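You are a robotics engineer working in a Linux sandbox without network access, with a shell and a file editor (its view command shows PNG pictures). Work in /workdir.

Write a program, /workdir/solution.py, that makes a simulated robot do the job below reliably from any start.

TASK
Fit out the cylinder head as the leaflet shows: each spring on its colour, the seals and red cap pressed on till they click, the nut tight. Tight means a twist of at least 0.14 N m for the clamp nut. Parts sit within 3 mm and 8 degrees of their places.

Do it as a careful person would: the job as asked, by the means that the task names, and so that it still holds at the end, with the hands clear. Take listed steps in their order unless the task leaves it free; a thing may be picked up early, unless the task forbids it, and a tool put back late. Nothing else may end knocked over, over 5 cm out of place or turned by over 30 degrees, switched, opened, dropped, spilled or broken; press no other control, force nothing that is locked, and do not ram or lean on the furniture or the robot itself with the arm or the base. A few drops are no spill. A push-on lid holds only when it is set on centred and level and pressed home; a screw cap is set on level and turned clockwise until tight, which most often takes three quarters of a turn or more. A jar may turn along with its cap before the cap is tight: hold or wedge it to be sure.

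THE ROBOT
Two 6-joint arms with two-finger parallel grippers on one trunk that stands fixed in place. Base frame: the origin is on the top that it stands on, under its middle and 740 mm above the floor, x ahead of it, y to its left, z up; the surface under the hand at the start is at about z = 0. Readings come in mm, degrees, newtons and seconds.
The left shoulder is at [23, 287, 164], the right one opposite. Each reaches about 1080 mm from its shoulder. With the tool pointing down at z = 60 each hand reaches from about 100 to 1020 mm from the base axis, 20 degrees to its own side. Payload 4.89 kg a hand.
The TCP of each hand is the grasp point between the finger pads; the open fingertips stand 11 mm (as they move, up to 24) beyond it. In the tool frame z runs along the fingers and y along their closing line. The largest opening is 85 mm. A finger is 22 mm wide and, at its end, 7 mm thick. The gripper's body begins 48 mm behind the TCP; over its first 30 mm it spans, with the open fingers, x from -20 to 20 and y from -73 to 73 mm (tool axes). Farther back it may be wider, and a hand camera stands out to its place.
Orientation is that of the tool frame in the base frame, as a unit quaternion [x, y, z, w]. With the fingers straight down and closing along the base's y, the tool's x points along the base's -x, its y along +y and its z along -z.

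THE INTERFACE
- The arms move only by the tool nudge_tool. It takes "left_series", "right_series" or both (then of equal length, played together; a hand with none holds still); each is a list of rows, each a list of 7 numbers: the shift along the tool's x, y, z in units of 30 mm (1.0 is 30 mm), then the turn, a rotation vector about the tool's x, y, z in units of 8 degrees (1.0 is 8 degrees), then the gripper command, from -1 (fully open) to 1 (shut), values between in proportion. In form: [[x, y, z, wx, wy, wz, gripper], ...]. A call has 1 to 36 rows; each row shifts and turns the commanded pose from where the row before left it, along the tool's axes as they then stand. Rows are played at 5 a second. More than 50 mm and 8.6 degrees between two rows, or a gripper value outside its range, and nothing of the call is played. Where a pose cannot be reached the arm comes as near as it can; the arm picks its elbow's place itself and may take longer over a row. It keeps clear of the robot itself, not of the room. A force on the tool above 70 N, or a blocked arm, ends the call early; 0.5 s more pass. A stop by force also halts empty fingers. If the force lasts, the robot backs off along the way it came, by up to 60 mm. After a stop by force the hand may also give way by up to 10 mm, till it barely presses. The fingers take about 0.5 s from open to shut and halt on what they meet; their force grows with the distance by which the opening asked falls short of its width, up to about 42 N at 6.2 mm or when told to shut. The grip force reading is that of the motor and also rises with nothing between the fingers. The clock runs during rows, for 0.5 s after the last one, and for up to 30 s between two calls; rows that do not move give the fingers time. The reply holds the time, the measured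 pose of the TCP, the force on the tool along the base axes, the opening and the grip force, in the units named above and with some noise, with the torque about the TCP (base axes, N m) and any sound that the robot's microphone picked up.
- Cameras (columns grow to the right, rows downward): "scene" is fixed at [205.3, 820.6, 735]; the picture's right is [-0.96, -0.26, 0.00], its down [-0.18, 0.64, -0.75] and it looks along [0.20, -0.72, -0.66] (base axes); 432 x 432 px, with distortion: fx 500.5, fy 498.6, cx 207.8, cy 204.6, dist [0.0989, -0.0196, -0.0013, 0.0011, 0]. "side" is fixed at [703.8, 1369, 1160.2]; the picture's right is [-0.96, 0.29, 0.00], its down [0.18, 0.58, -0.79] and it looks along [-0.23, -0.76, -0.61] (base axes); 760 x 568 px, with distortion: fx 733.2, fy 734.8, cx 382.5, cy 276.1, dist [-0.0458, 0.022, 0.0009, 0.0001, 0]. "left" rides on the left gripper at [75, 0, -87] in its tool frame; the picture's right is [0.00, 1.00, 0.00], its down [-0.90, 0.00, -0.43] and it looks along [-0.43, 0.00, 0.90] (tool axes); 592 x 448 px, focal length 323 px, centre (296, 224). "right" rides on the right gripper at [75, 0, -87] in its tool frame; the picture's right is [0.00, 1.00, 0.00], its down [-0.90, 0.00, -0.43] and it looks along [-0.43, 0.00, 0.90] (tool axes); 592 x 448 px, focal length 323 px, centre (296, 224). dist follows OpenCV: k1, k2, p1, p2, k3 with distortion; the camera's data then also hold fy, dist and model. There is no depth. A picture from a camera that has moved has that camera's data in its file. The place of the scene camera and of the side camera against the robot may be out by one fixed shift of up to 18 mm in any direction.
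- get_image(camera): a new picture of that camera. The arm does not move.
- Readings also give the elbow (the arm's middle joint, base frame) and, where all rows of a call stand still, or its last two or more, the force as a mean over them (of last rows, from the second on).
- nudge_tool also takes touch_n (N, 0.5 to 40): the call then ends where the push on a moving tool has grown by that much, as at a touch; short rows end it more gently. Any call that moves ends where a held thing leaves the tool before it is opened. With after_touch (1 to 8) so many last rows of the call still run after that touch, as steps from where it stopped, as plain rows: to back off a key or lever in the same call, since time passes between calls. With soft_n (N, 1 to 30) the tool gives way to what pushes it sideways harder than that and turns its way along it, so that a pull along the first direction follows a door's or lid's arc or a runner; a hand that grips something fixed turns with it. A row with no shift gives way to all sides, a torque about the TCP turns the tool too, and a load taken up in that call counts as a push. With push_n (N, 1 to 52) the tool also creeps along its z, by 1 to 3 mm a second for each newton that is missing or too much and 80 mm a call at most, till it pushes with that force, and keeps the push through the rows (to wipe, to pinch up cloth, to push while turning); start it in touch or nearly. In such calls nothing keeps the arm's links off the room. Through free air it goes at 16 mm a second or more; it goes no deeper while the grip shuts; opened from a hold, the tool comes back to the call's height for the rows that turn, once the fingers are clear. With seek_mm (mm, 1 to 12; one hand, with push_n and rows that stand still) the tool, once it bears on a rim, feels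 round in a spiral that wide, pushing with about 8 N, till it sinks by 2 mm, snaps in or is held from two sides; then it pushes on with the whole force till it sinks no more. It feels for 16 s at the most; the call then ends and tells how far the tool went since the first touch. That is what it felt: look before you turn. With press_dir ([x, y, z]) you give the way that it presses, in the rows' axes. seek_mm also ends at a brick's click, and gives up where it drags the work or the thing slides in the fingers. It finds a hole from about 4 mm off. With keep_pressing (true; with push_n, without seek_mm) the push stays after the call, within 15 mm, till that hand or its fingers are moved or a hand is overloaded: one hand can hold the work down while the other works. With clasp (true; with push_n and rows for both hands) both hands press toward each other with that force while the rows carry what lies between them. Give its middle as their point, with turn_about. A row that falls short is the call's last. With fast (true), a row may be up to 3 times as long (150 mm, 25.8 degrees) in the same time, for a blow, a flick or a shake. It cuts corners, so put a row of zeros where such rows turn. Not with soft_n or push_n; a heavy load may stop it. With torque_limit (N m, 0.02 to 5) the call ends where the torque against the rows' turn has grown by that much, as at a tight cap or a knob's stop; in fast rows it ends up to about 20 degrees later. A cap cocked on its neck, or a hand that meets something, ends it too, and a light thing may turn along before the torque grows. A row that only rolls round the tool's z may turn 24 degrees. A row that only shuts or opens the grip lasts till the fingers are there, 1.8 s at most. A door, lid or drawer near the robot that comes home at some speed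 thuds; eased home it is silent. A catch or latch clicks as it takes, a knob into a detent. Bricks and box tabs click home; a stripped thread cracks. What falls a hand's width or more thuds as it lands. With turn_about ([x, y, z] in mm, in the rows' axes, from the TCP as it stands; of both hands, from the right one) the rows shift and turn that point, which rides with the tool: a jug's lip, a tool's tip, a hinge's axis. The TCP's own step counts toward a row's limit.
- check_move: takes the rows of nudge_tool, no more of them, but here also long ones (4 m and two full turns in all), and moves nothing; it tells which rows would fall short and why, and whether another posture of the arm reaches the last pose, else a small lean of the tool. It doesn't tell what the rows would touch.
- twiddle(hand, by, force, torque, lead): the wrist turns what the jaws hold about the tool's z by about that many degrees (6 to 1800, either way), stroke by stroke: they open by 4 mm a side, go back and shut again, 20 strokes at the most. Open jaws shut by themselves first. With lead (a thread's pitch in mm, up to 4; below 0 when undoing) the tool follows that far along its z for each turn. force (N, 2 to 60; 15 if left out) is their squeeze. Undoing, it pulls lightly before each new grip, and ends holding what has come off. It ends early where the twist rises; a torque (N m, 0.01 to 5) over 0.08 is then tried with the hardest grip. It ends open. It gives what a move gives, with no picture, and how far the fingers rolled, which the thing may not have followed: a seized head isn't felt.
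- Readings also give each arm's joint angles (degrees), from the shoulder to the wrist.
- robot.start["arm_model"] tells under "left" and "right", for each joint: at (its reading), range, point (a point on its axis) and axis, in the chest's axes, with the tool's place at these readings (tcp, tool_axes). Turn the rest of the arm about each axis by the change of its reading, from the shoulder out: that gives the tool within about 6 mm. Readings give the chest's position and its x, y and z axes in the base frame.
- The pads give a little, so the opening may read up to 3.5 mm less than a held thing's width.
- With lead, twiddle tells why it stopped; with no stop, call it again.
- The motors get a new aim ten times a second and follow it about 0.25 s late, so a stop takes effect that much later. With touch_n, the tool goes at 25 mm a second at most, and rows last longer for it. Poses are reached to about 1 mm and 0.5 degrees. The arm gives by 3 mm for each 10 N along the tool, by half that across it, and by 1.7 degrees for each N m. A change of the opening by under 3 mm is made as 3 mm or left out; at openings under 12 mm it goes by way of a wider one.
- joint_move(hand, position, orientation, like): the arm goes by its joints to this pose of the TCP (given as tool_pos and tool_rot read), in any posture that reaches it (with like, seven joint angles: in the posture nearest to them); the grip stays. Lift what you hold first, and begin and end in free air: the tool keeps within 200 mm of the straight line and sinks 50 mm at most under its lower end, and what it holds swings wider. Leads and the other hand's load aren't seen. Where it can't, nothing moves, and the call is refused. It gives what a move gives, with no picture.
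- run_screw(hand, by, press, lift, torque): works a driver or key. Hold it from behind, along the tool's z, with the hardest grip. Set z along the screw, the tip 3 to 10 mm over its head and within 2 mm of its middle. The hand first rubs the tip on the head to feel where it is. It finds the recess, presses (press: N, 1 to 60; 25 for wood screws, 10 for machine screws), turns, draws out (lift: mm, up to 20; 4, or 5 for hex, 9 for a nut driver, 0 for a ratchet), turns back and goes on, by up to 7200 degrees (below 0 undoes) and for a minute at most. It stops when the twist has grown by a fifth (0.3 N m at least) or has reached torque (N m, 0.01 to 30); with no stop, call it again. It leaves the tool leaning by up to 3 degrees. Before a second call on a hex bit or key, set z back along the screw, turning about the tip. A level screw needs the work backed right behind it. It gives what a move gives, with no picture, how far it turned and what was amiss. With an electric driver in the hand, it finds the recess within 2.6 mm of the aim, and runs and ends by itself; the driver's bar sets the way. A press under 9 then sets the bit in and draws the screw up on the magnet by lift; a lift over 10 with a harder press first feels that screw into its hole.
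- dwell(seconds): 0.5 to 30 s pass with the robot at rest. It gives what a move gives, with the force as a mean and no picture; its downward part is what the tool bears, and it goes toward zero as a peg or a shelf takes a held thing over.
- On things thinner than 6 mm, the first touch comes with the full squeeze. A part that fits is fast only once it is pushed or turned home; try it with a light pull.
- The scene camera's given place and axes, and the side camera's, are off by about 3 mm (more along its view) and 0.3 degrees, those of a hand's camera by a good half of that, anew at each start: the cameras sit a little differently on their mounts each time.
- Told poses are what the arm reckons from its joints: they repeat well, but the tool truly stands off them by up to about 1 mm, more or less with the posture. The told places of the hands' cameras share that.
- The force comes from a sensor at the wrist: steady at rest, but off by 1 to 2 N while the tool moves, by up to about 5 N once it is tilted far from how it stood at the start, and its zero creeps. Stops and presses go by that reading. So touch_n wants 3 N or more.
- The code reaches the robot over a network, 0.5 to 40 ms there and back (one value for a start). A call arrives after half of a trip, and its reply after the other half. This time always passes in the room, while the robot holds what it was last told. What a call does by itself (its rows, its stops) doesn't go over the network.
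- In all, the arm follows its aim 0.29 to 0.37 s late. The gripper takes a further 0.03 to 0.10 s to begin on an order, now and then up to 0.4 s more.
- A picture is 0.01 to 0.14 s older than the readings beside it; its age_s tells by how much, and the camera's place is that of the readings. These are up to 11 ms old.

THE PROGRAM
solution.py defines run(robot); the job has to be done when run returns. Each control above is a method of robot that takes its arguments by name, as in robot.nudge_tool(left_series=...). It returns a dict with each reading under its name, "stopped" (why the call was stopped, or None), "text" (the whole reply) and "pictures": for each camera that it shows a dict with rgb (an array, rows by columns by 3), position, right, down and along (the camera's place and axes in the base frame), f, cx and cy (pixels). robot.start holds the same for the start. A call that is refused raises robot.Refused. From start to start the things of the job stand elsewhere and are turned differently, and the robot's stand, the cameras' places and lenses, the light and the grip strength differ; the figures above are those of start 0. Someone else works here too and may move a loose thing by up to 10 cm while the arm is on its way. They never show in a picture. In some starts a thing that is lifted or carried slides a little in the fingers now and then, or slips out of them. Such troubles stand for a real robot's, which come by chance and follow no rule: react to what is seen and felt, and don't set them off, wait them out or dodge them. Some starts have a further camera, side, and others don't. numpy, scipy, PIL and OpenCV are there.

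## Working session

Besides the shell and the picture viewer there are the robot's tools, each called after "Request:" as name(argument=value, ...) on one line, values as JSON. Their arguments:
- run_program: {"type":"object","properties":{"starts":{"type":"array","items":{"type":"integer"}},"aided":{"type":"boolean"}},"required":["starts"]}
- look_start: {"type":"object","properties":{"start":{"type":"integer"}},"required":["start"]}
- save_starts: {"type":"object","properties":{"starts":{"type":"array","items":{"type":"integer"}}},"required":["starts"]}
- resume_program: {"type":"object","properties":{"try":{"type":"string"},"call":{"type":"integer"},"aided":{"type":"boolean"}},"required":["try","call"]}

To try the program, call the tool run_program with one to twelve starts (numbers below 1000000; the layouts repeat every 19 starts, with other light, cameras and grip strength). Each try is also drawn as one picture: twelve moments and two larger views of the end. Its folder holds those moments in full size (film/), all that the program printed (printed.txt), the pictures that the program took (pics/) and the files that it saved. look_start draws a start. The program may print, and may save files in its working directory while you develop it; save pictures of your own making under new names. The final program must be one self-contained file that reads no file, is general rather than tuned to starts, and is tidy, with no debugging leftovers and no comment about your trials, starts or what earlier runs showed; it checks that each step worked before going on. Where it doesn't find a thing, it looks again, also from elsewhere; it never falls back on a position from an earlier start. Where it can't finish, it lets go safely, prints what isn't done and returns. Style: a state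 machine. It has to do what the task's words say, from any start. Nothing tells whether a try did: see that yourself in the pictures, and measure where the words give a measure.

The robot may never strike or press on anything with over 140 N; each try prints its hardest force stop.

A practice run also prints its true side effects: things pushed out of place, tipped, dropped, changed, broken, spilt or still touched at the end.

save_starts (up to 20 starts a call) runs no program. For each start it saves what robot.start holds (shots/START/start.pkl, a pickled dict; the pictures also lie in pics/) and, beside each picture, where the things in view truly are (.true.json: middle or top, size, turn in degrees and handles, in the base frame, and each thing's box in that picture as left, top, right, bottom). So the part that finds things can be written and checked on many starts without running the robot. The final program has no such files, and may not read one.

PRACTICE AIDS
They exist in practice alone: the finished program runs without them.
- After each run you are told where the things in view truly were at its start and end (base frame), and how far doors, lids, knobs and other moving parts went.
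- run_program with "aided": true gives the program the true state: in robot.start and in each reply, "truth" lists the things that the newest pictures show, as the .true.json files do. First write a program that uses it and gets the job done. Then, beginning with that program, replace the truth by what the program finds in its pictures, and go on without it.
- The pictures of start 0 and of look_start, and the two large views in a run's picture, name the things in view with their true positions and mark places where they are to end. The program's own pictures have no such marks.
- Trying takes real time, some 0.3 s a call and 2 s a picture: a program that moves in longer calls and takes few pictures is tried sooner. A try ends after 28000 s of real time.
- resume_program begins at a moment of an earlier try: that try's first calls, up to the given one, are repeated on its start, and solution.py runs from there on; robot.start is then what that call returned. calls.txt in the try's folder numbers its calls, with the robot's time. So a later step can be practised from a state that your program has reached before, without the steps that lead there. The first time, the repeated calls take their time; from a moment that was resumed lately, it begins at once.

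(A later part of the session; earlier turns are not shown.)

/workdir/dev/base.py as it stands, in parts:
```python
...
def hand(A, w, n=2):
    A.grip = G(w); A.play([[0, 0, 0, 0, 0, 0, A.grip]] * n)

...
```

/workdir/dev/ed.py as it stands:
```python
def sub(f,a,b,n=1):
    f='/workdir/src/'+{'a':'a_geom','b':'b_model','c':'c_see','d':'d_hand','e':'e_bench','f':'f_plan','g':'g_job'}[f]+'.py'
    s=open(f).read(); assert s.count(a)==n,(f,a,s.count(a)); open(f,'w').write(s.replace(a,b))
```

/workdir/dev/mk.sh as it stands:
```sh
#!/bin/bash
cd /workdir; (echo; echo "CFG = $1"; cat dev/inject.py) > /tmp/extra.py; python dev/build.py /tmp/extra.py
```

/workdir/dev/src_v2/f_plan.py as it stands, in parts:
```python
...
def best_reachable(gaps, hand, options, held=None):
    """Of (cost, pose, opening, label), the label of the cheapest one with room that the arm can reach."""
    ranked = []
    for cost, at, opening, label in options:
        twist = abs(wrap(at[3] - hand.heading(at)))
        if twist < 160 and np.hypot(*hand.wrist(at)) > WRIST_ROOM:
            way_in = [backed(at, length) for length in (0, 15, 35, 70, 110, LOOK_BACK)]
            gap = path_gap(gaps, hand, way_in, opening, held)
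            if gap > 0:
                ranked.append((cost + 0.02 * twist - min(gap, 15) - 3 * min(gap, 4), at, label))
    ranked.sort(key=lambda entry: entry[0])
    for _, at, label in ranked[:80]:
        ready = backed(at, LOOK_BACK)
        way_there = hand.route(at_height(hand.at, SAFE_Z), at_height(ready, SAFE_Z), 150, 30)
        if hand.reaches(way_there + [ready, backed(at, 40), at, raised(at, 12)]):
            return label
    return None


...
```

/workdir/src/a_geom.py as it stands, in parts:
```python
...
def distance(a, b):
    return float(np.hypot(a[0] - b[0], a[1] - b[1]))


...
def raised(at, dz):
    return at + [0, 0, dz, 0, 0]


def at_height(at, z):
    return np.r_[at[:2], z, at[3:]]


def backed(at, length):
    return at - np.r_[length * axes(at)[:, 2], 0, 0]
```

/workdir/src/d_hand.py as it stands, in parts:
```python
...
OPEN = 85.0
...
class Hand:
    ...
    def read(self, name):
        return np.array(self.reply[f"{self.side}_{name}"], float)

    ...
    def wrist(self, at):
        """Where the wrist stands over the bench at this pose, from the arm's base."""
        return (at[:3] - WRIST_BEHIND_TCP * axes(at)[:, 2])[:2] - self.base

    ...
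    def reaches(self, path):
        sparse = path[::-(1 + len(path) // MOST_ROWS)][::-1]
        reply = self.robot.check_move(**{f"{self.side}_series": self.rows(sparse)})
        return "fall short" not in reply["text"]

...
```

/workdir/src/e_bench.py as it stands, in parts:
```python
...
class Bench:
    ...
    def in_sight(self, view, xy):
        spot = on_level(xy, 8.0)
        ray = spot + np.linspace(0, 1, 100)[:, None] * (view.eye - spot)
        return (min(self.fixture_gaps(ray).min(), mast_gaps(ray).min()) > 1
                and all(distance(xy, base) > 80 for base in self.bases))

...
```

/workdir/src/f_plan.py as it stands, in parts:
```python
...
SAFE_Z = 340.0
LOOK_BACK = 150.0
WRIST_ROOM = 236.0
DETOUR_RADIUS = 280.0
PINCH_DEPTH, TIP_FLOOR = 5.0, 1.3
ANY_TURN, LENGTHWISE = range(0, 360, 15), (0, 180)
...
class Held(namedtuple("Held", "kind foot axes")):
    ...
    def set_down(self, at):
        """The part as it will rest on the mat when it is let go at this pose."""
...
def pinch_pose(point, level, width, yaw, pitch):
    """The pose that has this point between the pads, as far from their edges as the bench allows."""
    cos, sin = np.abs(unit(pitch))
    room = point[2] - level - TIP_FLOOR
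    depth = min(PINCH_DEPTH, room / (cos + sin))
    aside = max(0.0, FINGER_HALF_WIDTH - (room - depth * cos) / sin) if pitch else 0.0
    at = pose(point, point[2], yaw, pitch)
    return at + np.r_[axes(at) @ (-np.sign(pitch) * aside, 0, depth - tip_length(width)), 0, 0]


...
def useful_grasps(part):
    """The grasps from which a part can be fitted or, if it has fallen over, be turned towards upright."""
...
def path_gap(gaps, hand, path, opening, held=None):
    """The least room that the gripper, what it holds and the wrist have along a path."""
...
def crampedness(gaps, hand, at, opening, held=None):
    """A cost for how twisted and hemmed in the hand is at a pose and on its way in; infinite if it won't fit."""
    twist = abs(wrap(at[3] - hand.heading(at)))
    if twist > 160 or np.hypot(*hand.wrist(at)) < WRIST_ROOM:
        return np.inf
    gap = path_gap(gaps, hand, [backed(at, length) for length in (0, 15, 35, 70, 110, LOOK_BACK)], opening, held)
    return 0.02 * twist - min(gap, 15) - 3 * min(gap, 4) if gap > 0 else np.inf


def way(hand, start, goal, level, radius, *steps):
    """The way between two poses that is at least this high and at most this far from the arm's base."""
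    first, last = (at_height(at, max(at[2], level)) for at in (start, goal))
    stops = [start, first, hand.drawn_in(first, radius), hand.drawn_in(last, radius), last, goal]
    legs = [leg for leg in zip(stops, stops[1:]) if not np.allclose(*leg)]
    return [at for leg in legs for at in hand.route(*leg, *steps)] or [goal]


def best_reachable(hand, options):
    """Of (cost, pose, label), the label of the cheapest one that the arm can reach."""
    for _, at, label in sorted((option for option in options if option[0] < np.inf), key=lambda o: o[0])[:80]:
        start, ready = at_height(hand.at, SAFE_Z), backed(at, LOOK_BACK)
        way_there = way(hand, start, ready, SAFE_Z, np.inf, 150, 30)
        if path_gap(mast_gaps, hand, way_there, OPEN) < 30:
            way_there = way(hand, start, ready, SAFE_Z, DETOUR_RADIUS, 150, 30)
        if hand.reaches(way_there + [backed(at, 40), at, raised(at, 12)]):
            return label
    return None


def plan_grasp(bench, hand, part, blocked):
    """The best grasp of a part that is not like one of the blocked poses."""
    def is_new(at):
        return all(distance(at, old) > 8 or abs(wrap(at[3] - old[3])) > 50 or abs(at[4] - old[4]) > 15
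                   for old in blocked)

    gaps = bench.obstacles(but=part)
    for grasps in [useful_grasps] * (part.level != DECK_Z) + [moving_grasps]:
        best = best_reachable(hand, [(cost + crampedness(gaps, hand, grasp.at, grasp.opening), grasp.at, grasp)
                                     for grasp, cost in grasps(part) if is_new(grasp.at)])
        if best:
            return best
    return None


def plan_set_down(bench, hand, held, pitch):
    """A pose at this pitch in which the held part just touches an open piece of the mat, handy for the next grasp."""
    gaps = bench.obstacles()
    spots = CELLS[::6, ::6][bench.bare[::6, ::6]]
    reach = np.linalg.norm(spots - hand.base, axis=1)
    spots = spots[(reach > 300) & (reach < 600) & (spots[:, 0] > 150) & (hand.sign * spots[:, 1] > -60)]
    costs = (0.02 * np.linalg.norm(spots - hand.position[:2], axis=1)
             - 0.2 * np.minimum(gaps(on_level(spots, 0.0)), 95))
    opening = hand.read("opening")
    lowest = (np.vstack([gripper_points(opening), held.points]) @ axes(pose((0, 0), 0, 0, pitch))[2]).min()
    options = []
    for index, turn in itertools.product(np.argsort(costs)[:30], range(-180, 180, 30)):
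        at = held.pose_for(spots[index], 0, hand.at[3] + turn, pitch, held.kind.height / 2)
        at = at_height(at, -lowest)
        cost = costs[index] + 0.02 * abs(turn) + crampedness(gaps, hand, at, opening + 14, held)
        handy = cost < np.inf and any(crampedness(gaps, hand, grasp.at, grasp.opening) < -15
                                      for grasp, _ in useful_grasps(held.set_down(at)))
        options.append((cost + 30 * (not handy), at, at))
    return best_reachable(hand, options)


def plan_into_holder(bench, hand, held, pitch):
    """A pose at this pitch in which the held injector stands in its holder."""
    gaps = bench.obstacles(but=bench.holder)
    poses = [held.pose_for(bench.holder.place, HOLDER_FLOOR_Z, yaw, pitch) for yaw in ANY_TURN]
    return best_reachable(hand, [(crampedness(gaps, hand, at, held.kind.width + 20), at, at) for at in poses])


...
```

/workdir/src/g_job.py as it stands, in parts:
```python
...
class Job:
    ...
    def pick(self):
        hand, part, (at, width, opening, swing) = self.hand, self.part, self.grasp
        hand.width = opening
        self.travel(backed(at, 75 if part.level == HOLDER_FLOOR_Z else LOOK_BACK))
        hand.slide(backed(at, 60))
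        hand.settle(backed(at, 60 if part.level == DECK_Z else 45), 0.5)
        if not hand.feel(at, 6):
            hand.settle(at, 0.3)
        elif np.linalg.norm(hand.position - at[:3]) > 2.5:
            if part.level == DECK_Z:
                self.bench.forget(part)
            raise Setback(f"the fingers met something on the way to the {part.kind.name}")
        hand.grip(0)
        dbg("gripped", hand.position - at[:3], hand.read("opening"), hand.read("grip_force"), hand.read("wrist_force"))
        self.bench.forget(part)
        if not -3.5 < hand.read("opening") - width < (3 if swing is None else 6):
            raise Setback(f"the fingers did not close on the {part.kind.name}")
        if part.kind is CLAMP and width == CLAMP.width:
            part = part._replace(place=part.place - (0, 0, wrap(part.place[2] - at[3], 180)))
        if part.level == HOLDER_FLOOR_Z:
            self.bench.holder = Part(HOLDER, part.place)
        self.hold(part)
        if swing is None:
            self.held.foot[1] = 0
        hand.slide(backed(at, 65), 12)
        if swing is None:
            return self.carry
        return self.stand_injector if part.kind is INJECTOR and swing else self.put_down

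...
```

Request:
run_program(starts=[0,3,4,6,7], aided=true)

```text
start 0: the program ran to its end; ended at 1081 s after 893 calls; force stops 0; side effects: none; picture: runs/028_start0/film.png
truly, at the start (base frame, mm): inlet spring middle [229.0, -37.0, 22.0], turned -68.0 degrees; valve retainer middle [476.0, 170.0, 6.0], turned -164.0 degrees; inlet spring middle [445.0, 452.0, 22.0], turned -93.0 degrees; valve retainer middle [199.0, 127.0, 6.0], turned 91.0 degrees; exhaust spring middle [244.0, 260.0, 22.0], turned 145.0 degrees; valve retainer middle [223.0, 75.0, 6.0], turned 156.0 degrees; exhaust spring middle [277.0, 405.0, 22.0], turned -110.0 degrees; valve retainer middle [366.0, 279.0, 6.0], turned 25.0 degrees; pencil injector middle [450.0, -190.0, 76.0], turned -90.0 degrees; injector clamp middle [305.0, -195.0, 5.0], turned -149.0 degrees; stem seal middle [488.0, -276.0, 8.0], turned -37.0 degrees; stem seal middle [157.0, -75.0, 8.0], turned 38.0 degrees; stem seal middle [226.0, -400.0, 8.0], turned 121.0 degrees; stem seal middle [404.0, -392.0, 8.0], turned -156.0 degrees; clamp nut middle [543.0, -127.0, 7.0], turned 173.0 degrees; injector cap middle [467.0, -120.0, 9.0], turned 103.0 degrees
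truly, at the end (base frame, mm): inlet spring middle [402.0, 35.0, 82.0], turned 129.0 degrees; valve retainer middle [402.0, -35.0, 104.0], turned -127.0 degrees; inlet spring middle [338.0, 35.0, 82.0], turned 166.0 degrees; valve retainer middle [337.0, -35.0, 104.0], turned -143.0 degrees; exhaust spring middle [338.0, -35.0, 82.0], turned 159.0 degrees; valve retainer middle [338.0, 35.0, 104.0], turned -180.0 degrees; exhaust spring middle [402.0, -35.0, 82.0], turned -135.0 degrees; valve retainer middle [402.0, 35.0, 104.0], turned 29.0 degrees; pencil injector middle [450.0, -190.0, 76.0], turned -90.0 degrees; injector clamp middle [305.0, -195.0, 5.0], turned -149.0 degrees; stem seal middle [488.0, -276.0, 8.0], turned -37.0 degrees; stem seal middle [157.0, -75.0, 8.0], turned 38.0 degrees; stem seal middle [226.0, -400.0, 8.0], turned 121.0 degrees; stem seal middle [404.0, -392.0, 8.0], turned -156.0 degrees; clamp nut middle [543.0, -127.0, 7.0], turned 173.0 degrees; injector cap middle [467.0, -120.0, 9.0], turned 103.0 degrees

start 3: the program ran to its end; ended at 802 s after 719 calls; force stops 0; side effects: none; picture: runs/028_start3/film.png
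truly, at the start (base frame, mm): inlet spring middle [423.0, 134.0, 22.0], turned 144.0 degrees; valve retainer middle [558.0, -94.0, 6.0], turned 141.0 degrees; inlet spring middle [178.0, 1.0, 22.0], turned 134.0 degrees; valve retainer middle [417.0, 389.0, 6.0], turned -69.0 degrees; exhaust spring middle [532.0, 284.0, 22.0], turned 168.0 degrees; valve retainer middle [236.0, 362.0, 6.0], turned -87.0 degrees; exhaust spring middle [192.0, 193.0, 22.0], turned -177.0 degrees; valve retainer middle [490.0, 187.0, 6.0], turned 22.0 degrees; pencil injector middle [450.0, -190.0, 76.0], turned -90.0 degrees; injector clamp middle [234.0, -372.0, 5.0], turned 51.0 degrees; stem seal middle [237.0, -110.0, 8.0], turned -96.0 degrees; stem seal middle [279.0, -143.0, 8.0], turned 97.0 degrees; stem seal middle [548.0, 29.0, 8.0], turned -2.0 degrees; stem seal middle [482.0, -58.0, 8.0], turned -163.0 degrees; clamp nut middle [402.0, -270.0, 7.0], turned -4.0 degrees; injector cap middle [501.0, -102.0, 9.0], turned -1.0 degrees
truly, at the end (base frame, mm): inlet spring middle [360.0, 200.0, 15.0], turned 59.0 degrees; valve retainer middle [558.0, -94.0, 6.0], turned 141.0 degrees; inlet spring middle [178.0, 1.0, 22.0], turned 134.0 degrees; valve retainer middle [417.0, 389.0, 6.0], turned -69.0 degrees; exhaust spring middle [532.0, 284.0, 22.0], turned 168.0 degrees; valve retainer middle [236.0, 362.0, 6.0], turned -87.0 degrees; exhaust spring middle [192.0, 193.0, 22.0], turned -177.0 degrees; valve retainer middle [491.0, 188.0, 6.0], turned 22.0 degrees; pencil injector middle [450.0, -190.0, 76.0], turned -90.0 degrees; injector clamp middle [234.0, -372.0, 5.0], turned 51.0 degrees; stem seal middle [237.0, -110.0, 8.0], turned -96.0 degrees; stem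 seal middle [279.0, -143.0, 8.0], turned 97.0 degrees; stem seal middle [548.0, 29.0, 8.0], turned -2.0 degrees; stem seal middle [482.0, -58.0, 8.0], turned -163.0 degrees; clamp nut middle [402.0, -270.0, 7.0], turned -4.0 degrees; injector cap middle [501.0, -102.0, 9.0], turned -1.0 degrees

start 4: the program ran to its end; ended at 1168 s after 1049 calls; force stops 0; side effects: none; picture: runs/028_start4/film.png
truly, at the start (base frame, mm): inlet spring middle [281.0, 176.0, 22.0], turned 134.0 degrees; valve retainer middle [505.0, -51.0, 6.0], turned 48.0 degrees; inlet spring middle [497.0, 169.0, 22.0], turned 140.0 degrees; valve retainer middle [467.0, 30.0, 6.0], turned 169.0 degrees; exhaust spring middle [358.0, 286.0, 22.0], turned -71.0 degrees; valve retainer middle [394.0, 128.0, 6.0], turned -152.0 degrees; exhaust spring middle [529.0, 345.0, 22.0], turned 77.0 degrees; valve retainer middle [285.0, 241.0, 6.0], turned 52.0 degrees; pencil injector middle [450.0, -290.0, 76.0], turned -90.0 degrees; injector clamp middle [162.0, -57.0, 5.0], turned -73.0 degrees; stem seal middle [402.0, -232.0, 8.0], turned -105.0 degrees; stem seal middle [328.0, -398.0, 8.0], turned -135.0 degrees; stem seal middle [190.0, -261.0, 8.0], turned 96.0 degrees; stem seal middle [563.0, -311.0, 8.0], turned 20.0 degrees; clamp nut middle [507.0, -262.0, 7.0], turned 165.0 degrees; injector cap middle [137.0, -186.0, 9.0], turned 56.0 degrees
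truly, at the end (base frame, mm): inlet spring middle [339.0, -65.0, 82.0], turned -119.0 degrees; valve retainer middle [505.0, -51.0, 6.0], turned 48.0 degrees; inlet spring middle [402.0, -65.0, 82.0], turned 180.0 degrees; valve retainer middle [467.0, 30.0, 6.0], turned 169.0 degrees; exhaust spring middle [231.0, 101.0, 16.0], turned -134.0 degrees; valve retainer middle [393.0, 128.0, 6.0], turned -151.0 degrees; exhaust spring middle [402.0, -135.0, 82.0], turned -105.0 degrees; valve retainer middle [285.0, 241.0, 6.0], turned 52.0 degrees; pencil injector middle [450.0, -290.0, 76.0], turned -90.0 degrees; injector clamp middle [162.0, -57.0, 5.0], turned -73.0 degrees; stem seal middle [402.0, -232.0, 8.0], turned -105.0 degrees; stem seal middle [328.0, -398.0, 8.0], turned -135.0 degrees; stem seal middle [190.0, -261.0, 8.0], turned 96.0 degrees; stem seal middle [563.0, -311.0, 8.0], turned 20.0 degrees; clamp nut middle [507.0, -262.0, 7.0], turned 165.0 degrees; injector cap middle [137.0, -186.0, 9.0], turned 56.0 degrees

start 6: the program ran to its end; ended at 1470 s after 1240 calls; force stops 0; side effects: none; picture: runs/028_start6/film.png
truly, at the start (base frame, mm): inlet spring middle [522.0, 37.0, 22.0], turned 14.0 degrees; valve retainer middle [311.0, 228.0, 6.0], turned 178.0 degrees; inlet spring middle [352.0, 63.0, 22.0], turned -118.0 degrees; valve retainer middle [484.0, 126.0, 6.0], turned -116.0 degrees; exhaust spring middle [486.0, 226.0, 22.0], turned -68.0 degrees; valve retainer middle [403.0, 154.0, 6.0], turned 27.0 degrees; exhaust spring middle [417.0, 39.0, 22.0], turned -78.0 degrees; valve retainer middle [244.0, 177.0, 6.0], turned 141.0 degrees; pencil injector middle [450.0, -290.0, 76.0], turned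 -90.0 degrees; injector clamp middle [272.0, -311.0, 5.0], turned 68.0 degrees; stem seal middle [256.0, -427.0, 8.0], turned 134.0 degrees; stem seal middle [311.0, -244.0, 8.0], turned -147.0 degrees; stem seal middle [517.0, -18.0, 8.0], turned -42.0 degrees; stem seal middle [376.0, -347.0, 8.0], turned -47.0 degrees; clamp nut middle [476.0, -231.0, 7.0], turned 104.0 degrees; injector cap middle [408.0, -265.0, 9.0], turned 34.0 degrees
truly, at the end (base frame, mm): inlet spring middle [338.0, -65.0, 82.0], turned 92.0 degrees; valve retainer middle [338.0, -65.0, 104.0], turned 171.0 degrees; inlet spring middle [402.0, -65.0, 82.0], turned -2.0 degrees; valve retainer middle [338.0, -135.0, 104.0], turned -14.0 degrees; exhaust spring middle [402.0, -135.0, 82.0], turned -50.0 degrees; valve retainer middle [402.0, -65.0, 104.0], turned 45.0 degrees; exhaust spring middle [338.0, -136.0, 82.0], turned -74.0 degrees; valve retainer middle [402.0, -135.0, 104.0], turned 157.0 degrees; pencil injector middle [450.0, -290.0, 76.0], turned -90.0 degrees; injector clamp middle [272.0, -311.0, 5.0], turned 68.0 degrees; stem seal middle [256.0, -427.0, 8.0], turned 134.0 degrees; stem seal middle [311.0, -244.0, 8.0], turned -147.0 degrees; stem seal middle [517.0, -18.0, 8.0], turned -42.0 degrees; stem seal middle [376.0, -347.0, 8.0], turned -47.0 degrees; clamp nut middle [476.0, -231.0, 7.0], turned 104.0 degrees; injector cap middle [408.0, -265.0, 9.0], turned 34.0 degrees

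start 7: the program ran to its end; ended at 1399 s after 1208 calls; force stops 0; side effects: none; picture: runs/028_start7/film.png
truly, at the start (base frame, mm): inlet spring middle [244.0, 302.0, 22.0], turned 40.0 degrees; valve retainer middle [264.0, -144.0, 6.0], turned -27.0 degrees; inlet spring middle [346.0, 371.0, 22.0], turned 118.0 degrees; valve retainer middle [347.0, 437.0, 6.0], turned -48.0 degrees; exhaust spring middle [373.0, 145.0, 22.0], turned -111.0 degrees; valve retainer middle [371.0, 288.0, 6.0], turned 100.0 degrees; exhaust spring middle [301.0, 197.0, 22.0], turned -146.0 degrees; valve retainer middle [499.0, 230.0, 6.0], turned -141.0 degrees; pencil injector middle [450.0, -190.0, 76.0], turned -90.0 degrees; injector clamp middle [573.0, -130.0, 5.0], turned -165.0 degrees; stem seal middle [277.0, -245.0, 8.0], turned 76.0 degrees; stem seal middle [155.0, -370.0, 8.0], turned -57.0 degrees; stem seal middle [487.0, -369.0, 8.0], turned -113.0 degrees; stem seal middle [357.0, -199.0, 8.0], turned -55.0 degrees; clamp nut middle [337.0, -270.0, 7.0], turned -3.0 degrees; injector cap middle [400.0, -132.0, 9.0], turned 36.0 degrees
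truly, at the end (base frame, mm): inlet spring middle [338.0, 35.0, 82.0], turned -114.0 degrees; valve retainer middle [338.0, 35.0, 104.0], turned -54.0 degrees; inlet spring middle [402.0, 35.0, 82.0], turned -87.0 degrees; valve retainer middle [403.0, -35.0, 104.0], turned -13.0 degrees; exhaust spring middle [338.0, -35.0, 82.0], turned -53.0 degrees; valve retainer middle [338.0, -35.0, 104.0], turned 96.0 degrees; exhaust spring middle [402.0, -35.0, 82.0], turned -122.0 degrees; valve retainer middle [403.0, 34.0, 104.0], turned -131.0 degrees; pencil injector middle [450.0, -190.0, 76.0], turned -90.0 degrees; injector clamp middle [573.0, -130.0, 5.0], turned -165.0 degrees; stem seal middle [277.0, -245.0, 8.0], turned 76.0 degrees; stem seal middle [155.0, -370.0, 8.0], turned -57.0 degrees; stem seal middle [487.0, -369.0, 8.0], turned -113.0 degrees; stem seal middle [357.0, -199.0, 8.0], turned -55.0 degrees; clamp nut middle [337.0, -270.0, 7.0], turned -3.0 degrees; injector cap middle [400.0, -132.0, 9.0], turned 36.0 degrees
```

```bash
cd /workdir; python dev/brief.py 028 260
```

```text
028_start0 DONE <72 pick: the fingers did not close on the blue spring> searc 
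  92 DROP blue spring [165 24 110] from head [-205 23] searc 
  117 DROP blue spring [270 5 215] from head [-100 4] searc r90/0.82 put_d 
  211 DROP blue spring [450 230 164] from head [80 230] searc r90/0.82 
  229 DROP blue spring [471 278 91] from head [101 277] searc r90/0.81 put_d 
  312 DROP yellow spring [244 260 110] from head [-126 260] searc put_d 
  435 DROP retainer [223 75 91] from head [-147 75] searc 
  455 DROP retainer [265 84 128] from head [-106 84] searc 
  523 DROP retainer [406 87 173] from head [36 87] searc 
  554 DROP retainer [297 50 175] from head [-73 50] searc r180/0.86 r180/0.73 put_d 
  662 DROP retainer [255 3 214] from head [-115 3] searc r180/0.72 r180/0.71 put_d r90/0.15 
  727 DROP retainer [424 202 91] from head [54 202] searc r180/0.81 r180/0.74 put_d r90/0.18 
  823 DROP retainer [194 131 150] from head [-176 131] searc 
  850 DROP retainer [282 33 174] from head [-89 33] searc
028_start3 LEFT 8 spring 
  81 DROP blue spring [419 99 147] from head [48 99] searc r90/0.78 put_d r90/0.79 put_d r90/0.79 r90/0.81 put_d r90/0.78 put_d r90/0.8 put_d r90/0.8 put_d r90/0.79 put_d r90/0.81 put_d r90/0.8 put_d r90/0.8 put_d r90/0.8 put_d r90/0.78 put_d r90/0.78 put_d r9
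028_start4 LEFT 5 spring 
  76 DROP blue spring [497 169 111] from head [127 269] searc 
  98 DROP blue spring [495 168 110] from head [125 268] searc r90/0.86 put_d 
  201 DROP blue spring [335 -22 194] from head [-35 78] searc r90/0.86 put_d 
  222 DROP blue spring [456 130 86] from head [85 230] searc r90/0.82 put_d r90/0.88 put_d 
  340 DROP yellow spring [430 44 171] from head [60 144] searc 
  365 DROP yellow spring [536 309 120] from head [166 409] searc r90/0.83 put_d r90/0.82 put_d 
  473 DROP yellow spring [426 -5 175] from head [56 95] searc r90/0.82 put_d 
  519 DROP yellow spring [215 108 152] from head [-156 208] searc r90/0.85 put_d r90/0.85 put_d r90/0.85 put_d r90/0.88 put_d r90/0.85 put_d r90/0.86 put_d r90/0.87 put_d r90/0.86 put_d r90/0.86 put_d r90/0.85 put_d r90/0.85 r90/0.83 put_d r90/0.85 put_d r90/0
028_start6 DONE 
  81 DROP blue spring [384 -9 168] from head [14 91] searc 
  110 DROP blue spring [388 -4 154] from head [18 96] searc r90/0.79 put_d 
  206 DROP blue spring [433 -24 160] from head [63 76] searc r90/0.78 <224 pick: the fingers met something on the way to the blue spring> r90/0.77 put_d r90/0.77 put_d 
  303 DROP blue spring [473 -153 166] from head [103 -53] searc r90/0.7 r90/0.66 put_d r90/0.79 put_d 
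  426 DROP yellow spring [418 2 163] from head [48 102] searc r90/0.81 r90/0.82 r90/0.83 r90/0.82 put_d 
  564 DROP yellow spring [325 -24 179] from head [-45 76] searc r90/0.85 put_d 
  617 DROP yellow spring [185 83 100] from head [-185 183] searc 
  679 DROP retainer [283 122 114] from head [-87 222] searc 
  700 DROP retainer [426 -28 171] from head [56 72] searc 
  774 DROP retainer [350 26 163] from head [-20 125] searc 
  798 DROP retainer [321 0 166] from head [-49 100] searc r180/0.8 r180/0.77 put_d 
  833 SLIP put_down searc 
  906 DROP retainer [312 68 92] from head [-58 168] searc 
  935 DROP retainer [366 -2 166] from head [-5 98] searc r180/0.78 <1006 pick: the fingers did not close on the retainer> searc r180/0.78 r180/0.73 <1033 pick: the fingers did not close on the retainer> searc r180/0.81 r180/0.75 put_d 
  1064 DROP retainer [429 363 55] from head [59 462] searc r180/0.8 r180/0.78 <1094 pick: the fingers did not close on the retainer> searc r180/0.79 r180/0.78 put_d 
  1127 DROP retainer [397 319 62] from head [27 419] <1130 inspect: the retainer is out of reach> searc r180/0.79 r180/0.8 <1157 pick: the fingers did not close on the retainer> searc r180/0.81 r180/0.77 put_d r90/0.33
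028_start7 DONE 
  74 DROP blue spring [345 372 99] from head [-25 372] searc r90/0.77 put_d r90/0.85 put_d 
  130 SLIP put_down searc r90/0.82 put_d 
  187 DROP blue spring [465 326 129] from head [95 327] searc r90/0.8 put_d 
  298 DROP blue spring [414 151 176] from head [45 151] searc 
  325 DROP blue spring [410 96 146] from head [40 96] searc r90/0.83 put_d 
  413 DROP yellow spring [385 108 163] from head [15 108] searc 
  477 DROP yellow spring [375 147 100] from head [5 147] searc 
  502 DROP yellow spring [371 88 170] from head [1 87] searc r90/0.86 put_d r90/0.84 put_d 
  619 DROP retainer [409 141 154] from head [39 141] searc 
  643 DROP retainer [346 437 82] from head [-24 437] searc 
  716 DROP retainer [367 92 159] from head [-3 91] searc r180/0.77 r180/0.7 put_d r90/0.29 
  780 DROP retainer [368 91 158] from head [-2 91] searc 
  852 DROP retainer [341 441 91] from head [-30 441] searc 
  877 DROP retainer [364 428 99] from head [-6 428] searc 
  943 DROP retainer [375 99 160] from head [5 99] searc r180/0.88 r180/0.78 <979 pick: the fingers did not close on the retainer> searc r180/0.86 r180/0.79 r180/0.74 r180/0.8 <1020 pick: the left arm fell short of its goal> r180/0.75 <1042 pick: the fingers di
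  1082 SLIP put_down searc r180/0.76 r180/0.7 put_d r90/0.29 
  1144 DROP retainer [322 244 91] from head [-48 244] searc 
  1164 SLIP pick searc
```

```bash
cd /workdir && grep -v "state" runs/028_start3/dbg.txt | sed -n 12,32p | cut -c1-170; echo; grep -v "state" runs/028_start4/dbg.txt | awk '$1>519 && $1<600' | cut -c1-170 | head -16; echo; grep -h -B4 "did not close on the retainer\|fell short\|out of reach" runs/028_start[67]/dbg.txt | grep -v "state\|PRINT\|recog"| cut -c1-170
```

```text
92 plan [457.87 111.3  148.44] 90 Grasp(at=array([457.87, 111.3 ,  32.45, 238.44,   0.  ]), width=44, opening=58.0, swing=0)
107 gripped [0.23 0.1  0.85] 44.0 47.3 [-0.2 -0.5  0.5]
109 set down at [ 360.23  200.1    33.3  -121.49    0.  ]
113 put down [ 0.07 -0.5  -0.5   0.   -0.06]
119 plan [360.08 199.52 148.44] 90 Grasp(at=array([360.08, 199.52,  34.13, 328.44,   0.  ]), width=31, opening=45.0, swing=0)
122 recognised 90 [357.14 194.18 148.44] 0.79
125 plan [357.14 194.18 148.44] 90 Grasp(at=array([357.14, 194.18,  34.13, 328.44,   0.  ]), width=31, opening=45.0, swing=0)
131 gripped [-0.24 -0.18  0.27] 31.2 48.3 [-0.6 -0.1  0.8]
133 set down at [359.69 199.73  34.4  -31.47   0.  ]
137 put down [ 0.11 -0.43 -0.2   0.03  0.12]
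143 plan [360.15 199.55 148.47] 90 Grasp(at=array([360.15, 199.55,  34.13, 328.47,   0.  ]), width=31, opening=45.0, swing=0)
146 recognised 90 [365.07 207.79 148.47] 0.79
149 plan [365.07 207.79 148.47] 90 Grasp(at=array([365.07, 207.79,  34.13, 328.47,   0.  ]), width=31, opening=45.0, swing=0)
152 recognised 90 [365.04 207.77 148.47] 0.81
155 plan [365.04 207.77 148.47] 90 Grasp(at=array([365.04, 207.77,  34.13, 328.47,   0.  ]), width=31, opening=45.0, swing=0)
168 gripped [-0.14 -0.57 -0.33] 31.2 47.9 [ 0.1 -0.1  0.6]
170 set down at [359.9  199.42  33.84 -31.43   0.  ]
174 put down [-0.4   0.38 -0.34  0.   -0.16]
180 plan [359.56 200.41 148.47] 90 Grasp(at=array([359.56, 200.41,  34.13, 328.47,   0.  ]), width=31, opening=45.0, swing=0)
183 recognised 90 [361.46 202.69 148.47] 0.78
186 plan [361.46 202.69 148.47] 90 Grasp(at=array([361.46, 202.69,  34.13, 328.47,   0.  ]), width=31, opening=45.0, swing=0)

520 PRINT Setback: injected
526 plan [185.39 134.15 139.39] 90 Grasp(at=array([185.39, 134.15,  34.13, 319.39,   0.  ]), width=31, opening=45.0, swing=0)
529 recognised 90 [185.34 133.97 139.39] 0.85
530 plan [185.34 133.97 139.39] 90 Grasp(at=array([185.34, 133.97,  34.13, 319.39,   0.  ]), width=31, opening=45.0, swing=0)
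540 gripped [-0.14  0.03  0.07] 30.4 44.0 [-0.5 -0.2  0.6]
542 set down at [179.89 110.02  34.24 -40.6    0.  ]
546 put down [0.01 0.38 0.06 0.11 0.22]
552 plan [180.06 110.33 139.5 ] 90 Grasp(at=array([180.06, 110.33,  34.13, 319.5 ,   0.  ]), width=31, opening=45.0, swing=0)
555 recognised 90 [178.16 108.23 139.5 ] 0.85
558 plan [178.16 108.23 139.5 ] 90 Grasp(at=array([178.16, 108.23,  34.13, 319.5 ,   0.  ]), width=31, opening=45.0, swing=0)
569 gripped [-0.16  0.27 -0.03] 31.2 43.9 [-0.8 -0.8  0.4]
571 set down at [179.8  110.37  34.21 -40.49   0.  ]
575 put down [-0.   -0.67 -0.41 -0.   -0.04]
581 plan [179.99 109.34 139.5 ] 90 Grasp(at=array([179.99, 109.34,  34.13, 319.5 ,   0.  ]), width=31, opening=45.0, swing=0)
584 recognised 90 [178.08 107.78 138.  ] 0.85
587 plan [178.08 107.78 138.  ] 90 Grasp(at=array([178.08, 107.78,  34.13, 318.  ,   0.  ]), width=31, opening=45.0, swing=0)

992 plan [437.35 347.41  62.83] 180 Grasp(at=array([433.7 , 345.05,  26.97, 392.83,  33.  ]), width=31.5, opening=45.5, swing=-100)
1006 gripped [1.2  0.15 4.03] 20.8 45.0 [2.3 0.4 6.5]
--
1023 plan [ 437.73  347.13 -147.83] 180 Grasp(at=array([434.54, 350.08,  26.97, -42.83,  33.  ]), width=31.5, opening=45.5, swing=-100)
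1033 gripped [0.16 0.12 0.93] 0.0 35.0 [-0.1  1.4  5.9]
--
1083 plan [393.94 308.35  67.59] 180 Grasp(at=array([390.5 , 305.7 ,  26.97, 397.59,  33.  ]), width=31.5, opening=45.5, swing=-100)
1094 gripped [0.3  0.2  3.83] 20.8 45.1 [1.  1.5 8.7]
--
1130 plan [ 442.95 1385.96  104.07] 90 None
--
1146 plan [385.54 357.42 110.57] 180 Grasp(at=array([382.78, 354.06,  26.97, 410.57,  33.  ]), width=31.5, opening=45.5, swing=-100)
1157 gripped [ 0.02 -0.26  0.13] 0.0 34.2 [0.6 0.  0.3]
--
964 plan [326.62 155.4  115.  ] 180 Grasp(at=array([325.86, 159.67,  26.97, 280.  ,  33.  ]), width=31.5, opening=45.5, swing=-100)
979 gripped [0.84 1.23 4.03] 21.6 35.5 [-3.   4.7 14.4]
--
1005 plan [331.11 140.08  91.87] 180 Grasp(at=array([330.97, 144.42,  26.97, 271.87,  33.  ]), width=31.5, opening=45.5, swing=-100)
1010 plan [331.11 140.38  91.87] 180 Grasp(at=array([329.85, 144.54,  26.97, 286.87,  33.  ]), width=31.5, opening=45.5, swing=-100)
--
1027 plan [330.87 140.38  91.87] 180 Grasp(at=array([333.84, 143.55,  26.97, 226.87,  33.  ]), width=31.5, opening=45.5, swing=-100)
1042 gripped [0.76 0.25 3.83] 21.1 37.0 [-1.   2.1 10.8]
```

```bash
cd /workdir/dev && python - <<'E'
from ed import sub
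sub('f','''    if twist > 160 or np.hypot(*hand.wrist(at)) < WRIST_ROOM:
        return np.inf
    gap = path_gap(gaps, hand, [backed(at, length) for length in (0, 15, 35, 70, 110, LOOK_BACK)], opening, held)
''','''    way_in = [backed(at, length) for length in (0, 15, 35, 70, 110, LOOK_BACK)]
    if twist > 160 or min(np.hypot(*hand.wrist(stop)) for stop in way_in[::5]) < WRIST_ROOM:
        return np.inf
    gap = path_gap(gaps, hand, way_in, opening, held)
''')
s=open('../src/f_plan.py').read()
i,j=s.index('def best_reachable'),s.index('def plan_grasp')
s=s[:i]+'''def can_work_at(hand, at):
    start, ready = at_height(hand.at, SAFE_Z), backed(at, LOOK_BACK)
    way_there = way(hand, start, ready, SAFE_Z, np.inf, 150, 30)
    if path_gap(mast_gaps, hand, way_there, OPEN) < 30:
        way_there = way(hand, start, ready, SAFE_Z, DETOUR_RADIUS, 150, 30)
    return hand.reaches(way_there + [backed(at, 40), at, raised(at, 12)])


def best_reachable(hand, options):
    """Of (cost, poses, choice), the cheapest choice whose poses the arm can all reach."""
    ranked = sorted((option for option in options if option[0] < np.inf), key=lambda option: option[0])
    return next((choice for _, poses, choice in ranked[:80] if all(can_work_at(hand, at) for at in poses)), None)


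'''+s[j:]
open('../src/f_plan.py','w').write(s)
sub('f',"grasp.opening), grasp.at, grasp)","grasp.opening), [grasp.at], grasp)")
sub('f','''        handy = cost < np.inf and any(crampedness(gaps, hand, grasp.at, grasp.opening) < -15
                                      for grasp, _ in useful_grasps(held.set_down(at)))
        options.append((cost + 30 * (not handy), at, at))
''','''        if cost < np.inf:
            handy = (grasp.at for grasp, _ in useful_grasps(held.set_down(at))
                     if crampedness(gaps, hand, grasp.at, grasp.opening) < -15)
            options += [(cost + 60, [at], at)] + [(cost, [at, then], at) for then in itertools.islice(handy, 1)]
''')
sub('f',"held.kind.width + 20), at, at)","held.kind.width + 20), [at], at)")
sub('f',"(hand.sign * spots[:, 1] > -60)","(hand.sign * spots[:, 1] > 15)")
sub('f',"PINCH_DEPTH, TIP_FLOOR = 5.0, 1.3","PINCH_DEPTH, TIP_FLOOR = 5.0, 1.3")
sub('f','''    room = point[2] - level - TIP_FLOOR
''','''    room = point[2] - level - (0 if pitch else TIP_FLOOR)
''')
sub('g','''        if not -3.5 < hand.read("opening") - width < (3 if swing is None else 6):
''','''        least, most = (width - 3.5, width + 3) if swing is None else (0.6 * width, width + 6)
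        if not least < hand.read("opening") < most:
''')
sub('e','''                and all(distance(xy, base) > 80 for base in self.bases))''','''                and 80 < min(distance(xy, base) for base in self.bases) < 850)''')
E
./mk.sh '{"p":{"seal":0.8,"injector":1,"clamp":1,"nut":1,"cap":1},"again":0.0,"most":2,"far":1}'
```

```text
(no output)
```

Request:
run_program(starts=[3,4,8,12], aided=true)

```text
start 3: the program ran to its end; ended at 806 s after 621 calls; force stops 0; side effects: none; picture: runs/029_start3/film.png
truly, at the start (base frame, mm): inlet spring middle [423.0, 134.0, 22.0], turned 144.0 degrees; valve retainer middle [558.0, -94.0, 6.0], turned 141.0 degrees; inlet spring middle [178.0, 1.0, 22.0], turned 134.0 degrees; valve retainer middle [417.0, 389.0, 6.0], turned -69.0 degrees; exhaust spring middle [532.0, 284.0, 22.0], turned 168.0 degrees; valve retainer middle [236.0, 362.0, 6.0], turned -87.0 degrees; exhaust spring middle [192.0, 193.0, 22.0], turned -177.0 degrees; valve retainer middle [490.0, 187.0, 6.0], turned 22.0 degrees; pencil injector middle [450.0, -190.0, 76.0], turned -90.0 degrees; injector clamp middle [234.0, -372.0, 5.0], turned 51.0 degrees; stem seal middle [237.0, -110.0, 8.0], turned -96.0 degrees; stem seal middle [279.0, -143.0, 8.0], turned 97.0 degrees; stem seal middle [548.0, 29.0, 8.0], turned -2.0 degrees; stem seal middle [482.0, -58.0, 8.0], turned -163.0 degrees; clamp nut middle [402.0, -270.0, 7.0], turned -4.0 degrees; injector cap middle [501.0, -102.0, 9.0], turned -1.0 degrees
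truly, at the end (base frame, mm): inlet spring middle [423.0, 134.0, 22.0], turned 144.0 degrees; valve retainer middle [558.0, -94.0, 6.0], turned 141.0 degrees; inlet spring middle [178.0, 1.0, 22.0], turned 134.0 degrees; valve retainer middle [417.0, 389.0, 6.0], turned -69.0 degrees; exhaust spring middle [532.0, 284.0, 22.0], turned 168.0 degrees; valve retainer middle [236.0, 362.0, 6.0], turned -87.0 degrees; exhaust spring middle [192.0, 193.0, 22.0], turned -177.0 degrees; valve retainer middle [490.0, 187.0, 6.0], turned 22.0 degrees; pencil injector middle [253.0, -353.0, 12.0], turned -149.0 degrees; injector clamp middle [233.0, -374.0, 5.0], turned 48.0 degrees; stem seal middle [338.0, 35.0, 77.0], turned -132.0 degrees; stem seal middle [402.0, -35.0, 77.0], turned 157.0 degrees; stem seal middle [402.0, 35.0, 77.0], turned 20.0 degrees; stem seal middle [338.0, -35.0, 77.0], turned 36.0 degrees; clamp nut middle [403.0, -268.0, 7.0], turned -4.0 degrees; injector cap middle [501.0, -102.0, 9.0], turned -1.0 degrees

start 4: the program ran to its end; ended at 1151 s after 949 calls; force stops 0; side effects: none; picture: runs/029_start4/film.png
truly, at the start (base frame, mm): inlet spring middle [281.0, 176.0, 22.0], turned 134.0 degrees; valve retainer middle [505.0, -51.0, 6.0], turned 48.0 degrees; inlet spring middle [497.0, 169.0, 22.0], turned 140.0 degrees; valve retainer middle [467.0, 30.0, 6.0], turned 169.0 degrees; exhaust spring middle [358.0, 286.0, 22.0], turned -71.0 degrees; valve retainer middle [394.0, 128.0, 6.0], turned -152.0 degrees; exhaust spring middle [529.0, 345.0, 22.0], turned 77.0 degrees; valve retainer middle [285.0, 241.0, 6.0], turned 52.0 degrees; pencil injector middle [450.0, -290.0, 76.0], turned -90.0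 degrees; injector clamp middle [162.0, -57.0, 5.0], turned -73.0 degrees; stem seal middle [402.0, -232.0, 8.0], turned -105.0 degrees; stem seal middle [328.0, -398.0, 8.0], turned -135.0 degrees; stem seal middle [190.0, -261.0, 8.0], turned 96.0 degrees; stem seal middle [563.0, -311.0, 8.0], turned 20.0 degrees; clamp nut middle [507.0, -262.0, 7.0], turned 165.0 degrees; injector cap middle [137.0, -186.0, 9.0], turned 56.0 degrees
truly, at the end (base frame, mm): inlet spring middle [281.0, 176.0, 22.0], turned 134.0 degrees; valve retainer middle [505.0, -51.0, 6.0], turned 48.0 degrees; inlet spring middle [497.0, 169.0, 22.0], turned 140.0 degrees; valve retainer middle [467.0, 30.0, 6.0], turned 169.0 degrees; exhaust spring middle [358.0, 286.0, 22.0], turned -71.0 degrees; valve retainer middle [394.0, 128.0, 6.0], turned -152.0 degrees; exhaust spring middle [529.0, 345.0, 22.0], turned 77.0 degrees; valve retainer middle [285.0, 241.0, 6.0], turned 52.0 degrees; pencil injector middle [361.0, -368.0, 72.0], turned -143.0 degrees; injector clamp middle [162.0, -57.0, 5.0], turned -73.0 degrees; stem seal middle [338.0, -135.0, 77.0], turned -63.0 degrees; stem seal middle [338.0, -65.0, 77.0], turned -78.0 degrees; stem seal middle [402.0, -65.0, 77.0], turned 93.0 degrees; stem seal middle [402.0, -135.0, 77.0], turned -141.0 degrees; clamp nut middle [507.0, -262.0, 7.0], turned 165.0 degrees; injector cap middle [137.0, -186.0, 9.0], turned 56.0 degrees

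start 8: the program ran to its end; ended at 948 s after 752 calls; force stops 0; side effects: none; picture: runs/029_start8/film.png
truly, at the start (base frame, mm): inlet spring middle [305.0, 416.0, 22.0], turned 169.0 degrees; valve retainer middle [185.0, -121.0, 6.0], turned 41.0 degrees; inlet spring middle [167.0, 222.0, 22.0], turned 70.0 degrees; valve retainer middle [462.0, 370.0, 6.0], turned 142.0 degrees; exhaust spring middle [403.0, 191.0, 22.0], turned -169.0 degrees; valve retainer middle [320.0, 177.0, 6.0], turned -165.0 degrees; exhaust spring middle [279.0, 270.0, 22.0], turned 175.0 degrees; valve retainer middle [387.0, 247.0, 6.0], turned 163.0 degrees; pencil injector middle [450.0, -140.0, 76.0], turned -90.0 degrees; injector clamp middle [546.0, -152.0, 5.0], turned -102.0 degrees; stem seal middle [442.0, -208.0, 8.0], turned -176.0 degrees; stem seal middle [315.0, -113.0, 8.0], turned 120.0 degrees; stem seal middle [358.0, -302.0, 8.0], turned 103.0 degrees; stem seal middle [227.0, -304.0, 8.0], turned -13.0 degrees; clamp nut middle [261.0, -173.0, 7.0], turned 90.0 degrees; injector cap middle [448.0, -375.0, 9.0], turned -175.0 degrees
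truly, at the end (base frame, mm): inlet spring middle [305.0, 416.0, 22.0], turned 169.0 degrees; valve retainer middle [185.0, -121.0, 6.0], turned 41.0 degrees; inlet spring middle [167.0, 222.0, 22.0], turned 70.0 degrees; valve retainer middle [462.0, 370.0, 6.0], turned 142.0 degrees; exhaust spring middle [403.0, 191.0, 22.0], turned -169.0 degrees; valve retainer middle [320.0, 177.0, 6.0], turned -165.0 degrees; exhaust spring middle [279.0, 270.0, 22.0], turned 175.0 degrees; valve retainer middle [387.0, 247.0, 6.0], turned 163.0 degrees; pencil injector middle [450.0, -140.0, 76.0], turned -90.0 degrees; injector clamp middle [546.0, -152.0, 5.0], turned -102.0 degrees; stem seal middle [338.0, 15.0, 77.0], turned 66.0 degrees; stem seal middle [402.0, 85.0, 77.0], turned 69.0 degrees; stem seal middle [402.0, 15.0, 77.0], turned 128.0 degrees; stem seal middle [338.0, 85.0, 77.0], turned -17.0 degrees; clamp nut middle [261.0, -173.0, 7.0], turned 90.0 degrees; injector cap middle [448.0, -374.0, 9.0], turned -174.0 degrees

start 12: the program ran to its end; ended at 1737 s after 1410 calls; force stops 0; side effects: none; picture: runs/029_start12/film.png
truly, at the start (base frame, mm): inlet spring middle [507.0, 145.0, 22.0], turned 30.0 degrees; valve retainer middle [280.0, 209.0, 6.0], turned -39.0 degrees; inlet spring middle [208.0, 202.0, 22.0], turned 7.0 degrees; valve retainer middle [159.0, 65.0, 6.0], turned 71.0 degrees; exhaust spring middle [404.0, 81.0, 22.0], turned 44.0 degrees; valve retainer middle [505.0, 8.0, 6.0], turned 115.0 degrees; exhaust spring middle [387.0, 421.0, 22.0], turned 132.0 degrees; valve retainer middle [243.0, 45.0, 6.0], turned 143.0 degrees; pencil injector middle [450.0, -290.0, 76.0], turned -90.0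 degrees; injector clamp middle [522.0, -292.0, 5.0], turned 38.0 degrees; stem seal middle [324.0, -218.0, 8.0], turned -170.0 degrees; stem seal middle [322.0, -455.0, 8.0], turned -159.0 degrees; stem seal middle [254.0, -338.0, 8.0], turned -92.0 degrees; stem seal middle [314.0, -371.0, 8.0], turned -121.0 degrees; clamp nut middle [215.0, -178.0, 7.0], turned -143.0 degrees; injector cap middle [221.0, -237.0, 9.0], turned 75.0 degrees
truly, at the end (base frame, mm): inlet spring middle [507.0, 145.0, 22.0], turned 30.0 degrees; valve retainer middle [280.0, 209.0, 6.0], turned -39.0 degrees; inlet spring middle [208.0, 202.0, 22.0], turned 7.0 degrees; valve retainer middle [159.0, 65.0, 6.0], turned 71.0 degrees; exhaust spring middle [404.0, 81.0, 22.0], turned 44.0 degrees; valve retainer middle [505.0, 8.0, 6.0], turned 115.0 degrees; exhaust spring middle [387.0, 421.0, 22.0], turned 132.0 degrees; valve retainer middle [243.0, 45.0, 6.0], turned 143.0 degrees; pencil injector middle [370.0, -100.0, 82.0], turned -36.0 degrees; injector clamp middle [340.0, -100.0, 115.0], turned -90.0 degrees; stem seal middle [338.0, -135.0, 77.0], turned -54.0 degrees; stem seal middle [402.0, -135.0, 77.0], turned -89.0 degrees; stem seal middle [338.0, -65.0, 77.0], turned -114.0 degrees; stem seal middle [402.0, -65.0, 77.0], turned -104.0 degrees; clamp nut middle [308.0, -100.0, 127.0], turned 80.0 degrees; injector cap middle [370.0, -100.0, 151.0], turned 19.0 degrees
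```

```bash
cd /workdir; python dev/brief.py 029 260
```

```text
029_start3 LEFT 4 injector 
  74 DROP seal [477 -50 154] from head [106 -50] searc 
  195 DROP seal [340 -87 142] from head [-31 -87] searc 
  220 DROP seal [443 -45 170] from head [72 -45] searc r94/0.89 put_d r94/0.84 put_d r94/0.88 r94/0.9 put_d r94/0.86 put_d 
  401 DROP seal [373 208 112] from head [2 208] searc 
  430 DROP seal [374 88 152] from head [3 88] searc r180/0.9 r180/0.88 put_d r94/0.82 put_d 
  575 DROP injector [354 -180 183] from head [-16 -180] searc <584 inspect: the injector is out of reach> searc <589 inspect: the injector is out of reach> searc <594 inspect: the injector is out of reach> searc <599 inspect: the injector is out of reach> sear
029_start4 LEFT 4 injector <69 pick: the fingers did not close on the seal> searc 
  95 DROP seal [563 -311 92] from head [193 -211] searc put_d 
  203 DROP seal [376 -197 158] from head [6 -97] searc 
  228 DROP seal [452 -221 131] from head [82 -121] searc put_d r94/0.9 put_d r94/0.88 put_d 
  381 DROP seal [447 -430 141] from head [76 -330] searc 
  407 DROP seal [448 -169 166] from head [77 -69] searc r180/0.82 r180/0.86 put_d r94/0.86 put_d r94/0.9 r94/0.87 r94/0.81 put_d 
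  568 DROP seal [451 -429 142] from head [81 -329] searc r94/0.91 r94/0.8 put_d 
  668 DROP injector [451 -290 201] from head [81 -190] searc 
  778 DROP injector [384 -359 183] from head [14 -259] searc deck87/0.52 searc
029_start8 LEFT 5 seal 
  115 DROP seal [421 -70 214] from head [51 -121] searc 
  140 DROP seal [396 -142 137] from head [26 -193] searc put_d r94/0.86 put_d r94/0.84 put_d 
  285 DROP seal [375 -186 109] from head [5 -236] searc r94/0.86 r94/0.83 put_d 
  341 DROP seal [362 -431 141] from head [-8 -481] searc r94/0.84 r94/0.83 put_d 
  432 DROP seal [398 -146 138] from head [27 -196] searc 
  457 DROP seal [368 -45 165] from head [-2 -95] searc <494 press_seal: no seal is on the valve> searc
029_start12 DONE 
  78 DROP seal [338 -196 156] from head [-32 -97] searc 
  104 DROP seal [377 -390 215] from head [7 -290] searc put_d 
  191 DROP seal [350 -189 137] from head [-20 -90] searc 
  212 DROP seal [393 -290 133] from head [23 -190] searc 
  286 DROP seal [407 -260 137] from head [37 -161] searc r94/0.59 put_d r94/0.78 r94/0.8 put_d 
  405 DROP seal [371 -317 116] from head [1 -217] searc 
  431 DROP seal [364 -283 111] from head [-6 -183] searc r94/0.85 r94/0.82 put_d 
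  535 DROP injector [384 -361 182] from head [14 -261] searc r87/0.76 put_d r87/0.77 r87/0.78 stand 
  628 DROP injector [384 -360 183] from head [14 -261] searc r87/0.72 put_d r87/0.73 <676 pick: the fingers did not close on the injector> searc r87/0.71 r87/0.74 stand 
  769 DROP clamp [498 -251 215] from head [128 -152] 
  795 DROP clamp [488 -233 215] from head [117 -133] searc put_d searc 
  893 DROP nut [260 -138 172] from head [-110 -38] searc r98/0.87 put_d r98/0.6 put_d 
  975 DROP nut [180 -42 93] from head [-191 58] searc r90/0.6 put_d 
  1236 DROP cap [180 -130 83] from head [-190 -31] searc r90/0.89 r90/0.83 put_d 
  1287 DROP cap [284 -63 181] from head [-87 36] searc r180/0.8 r180/0.87 put_d r90/0.83 put_d
```

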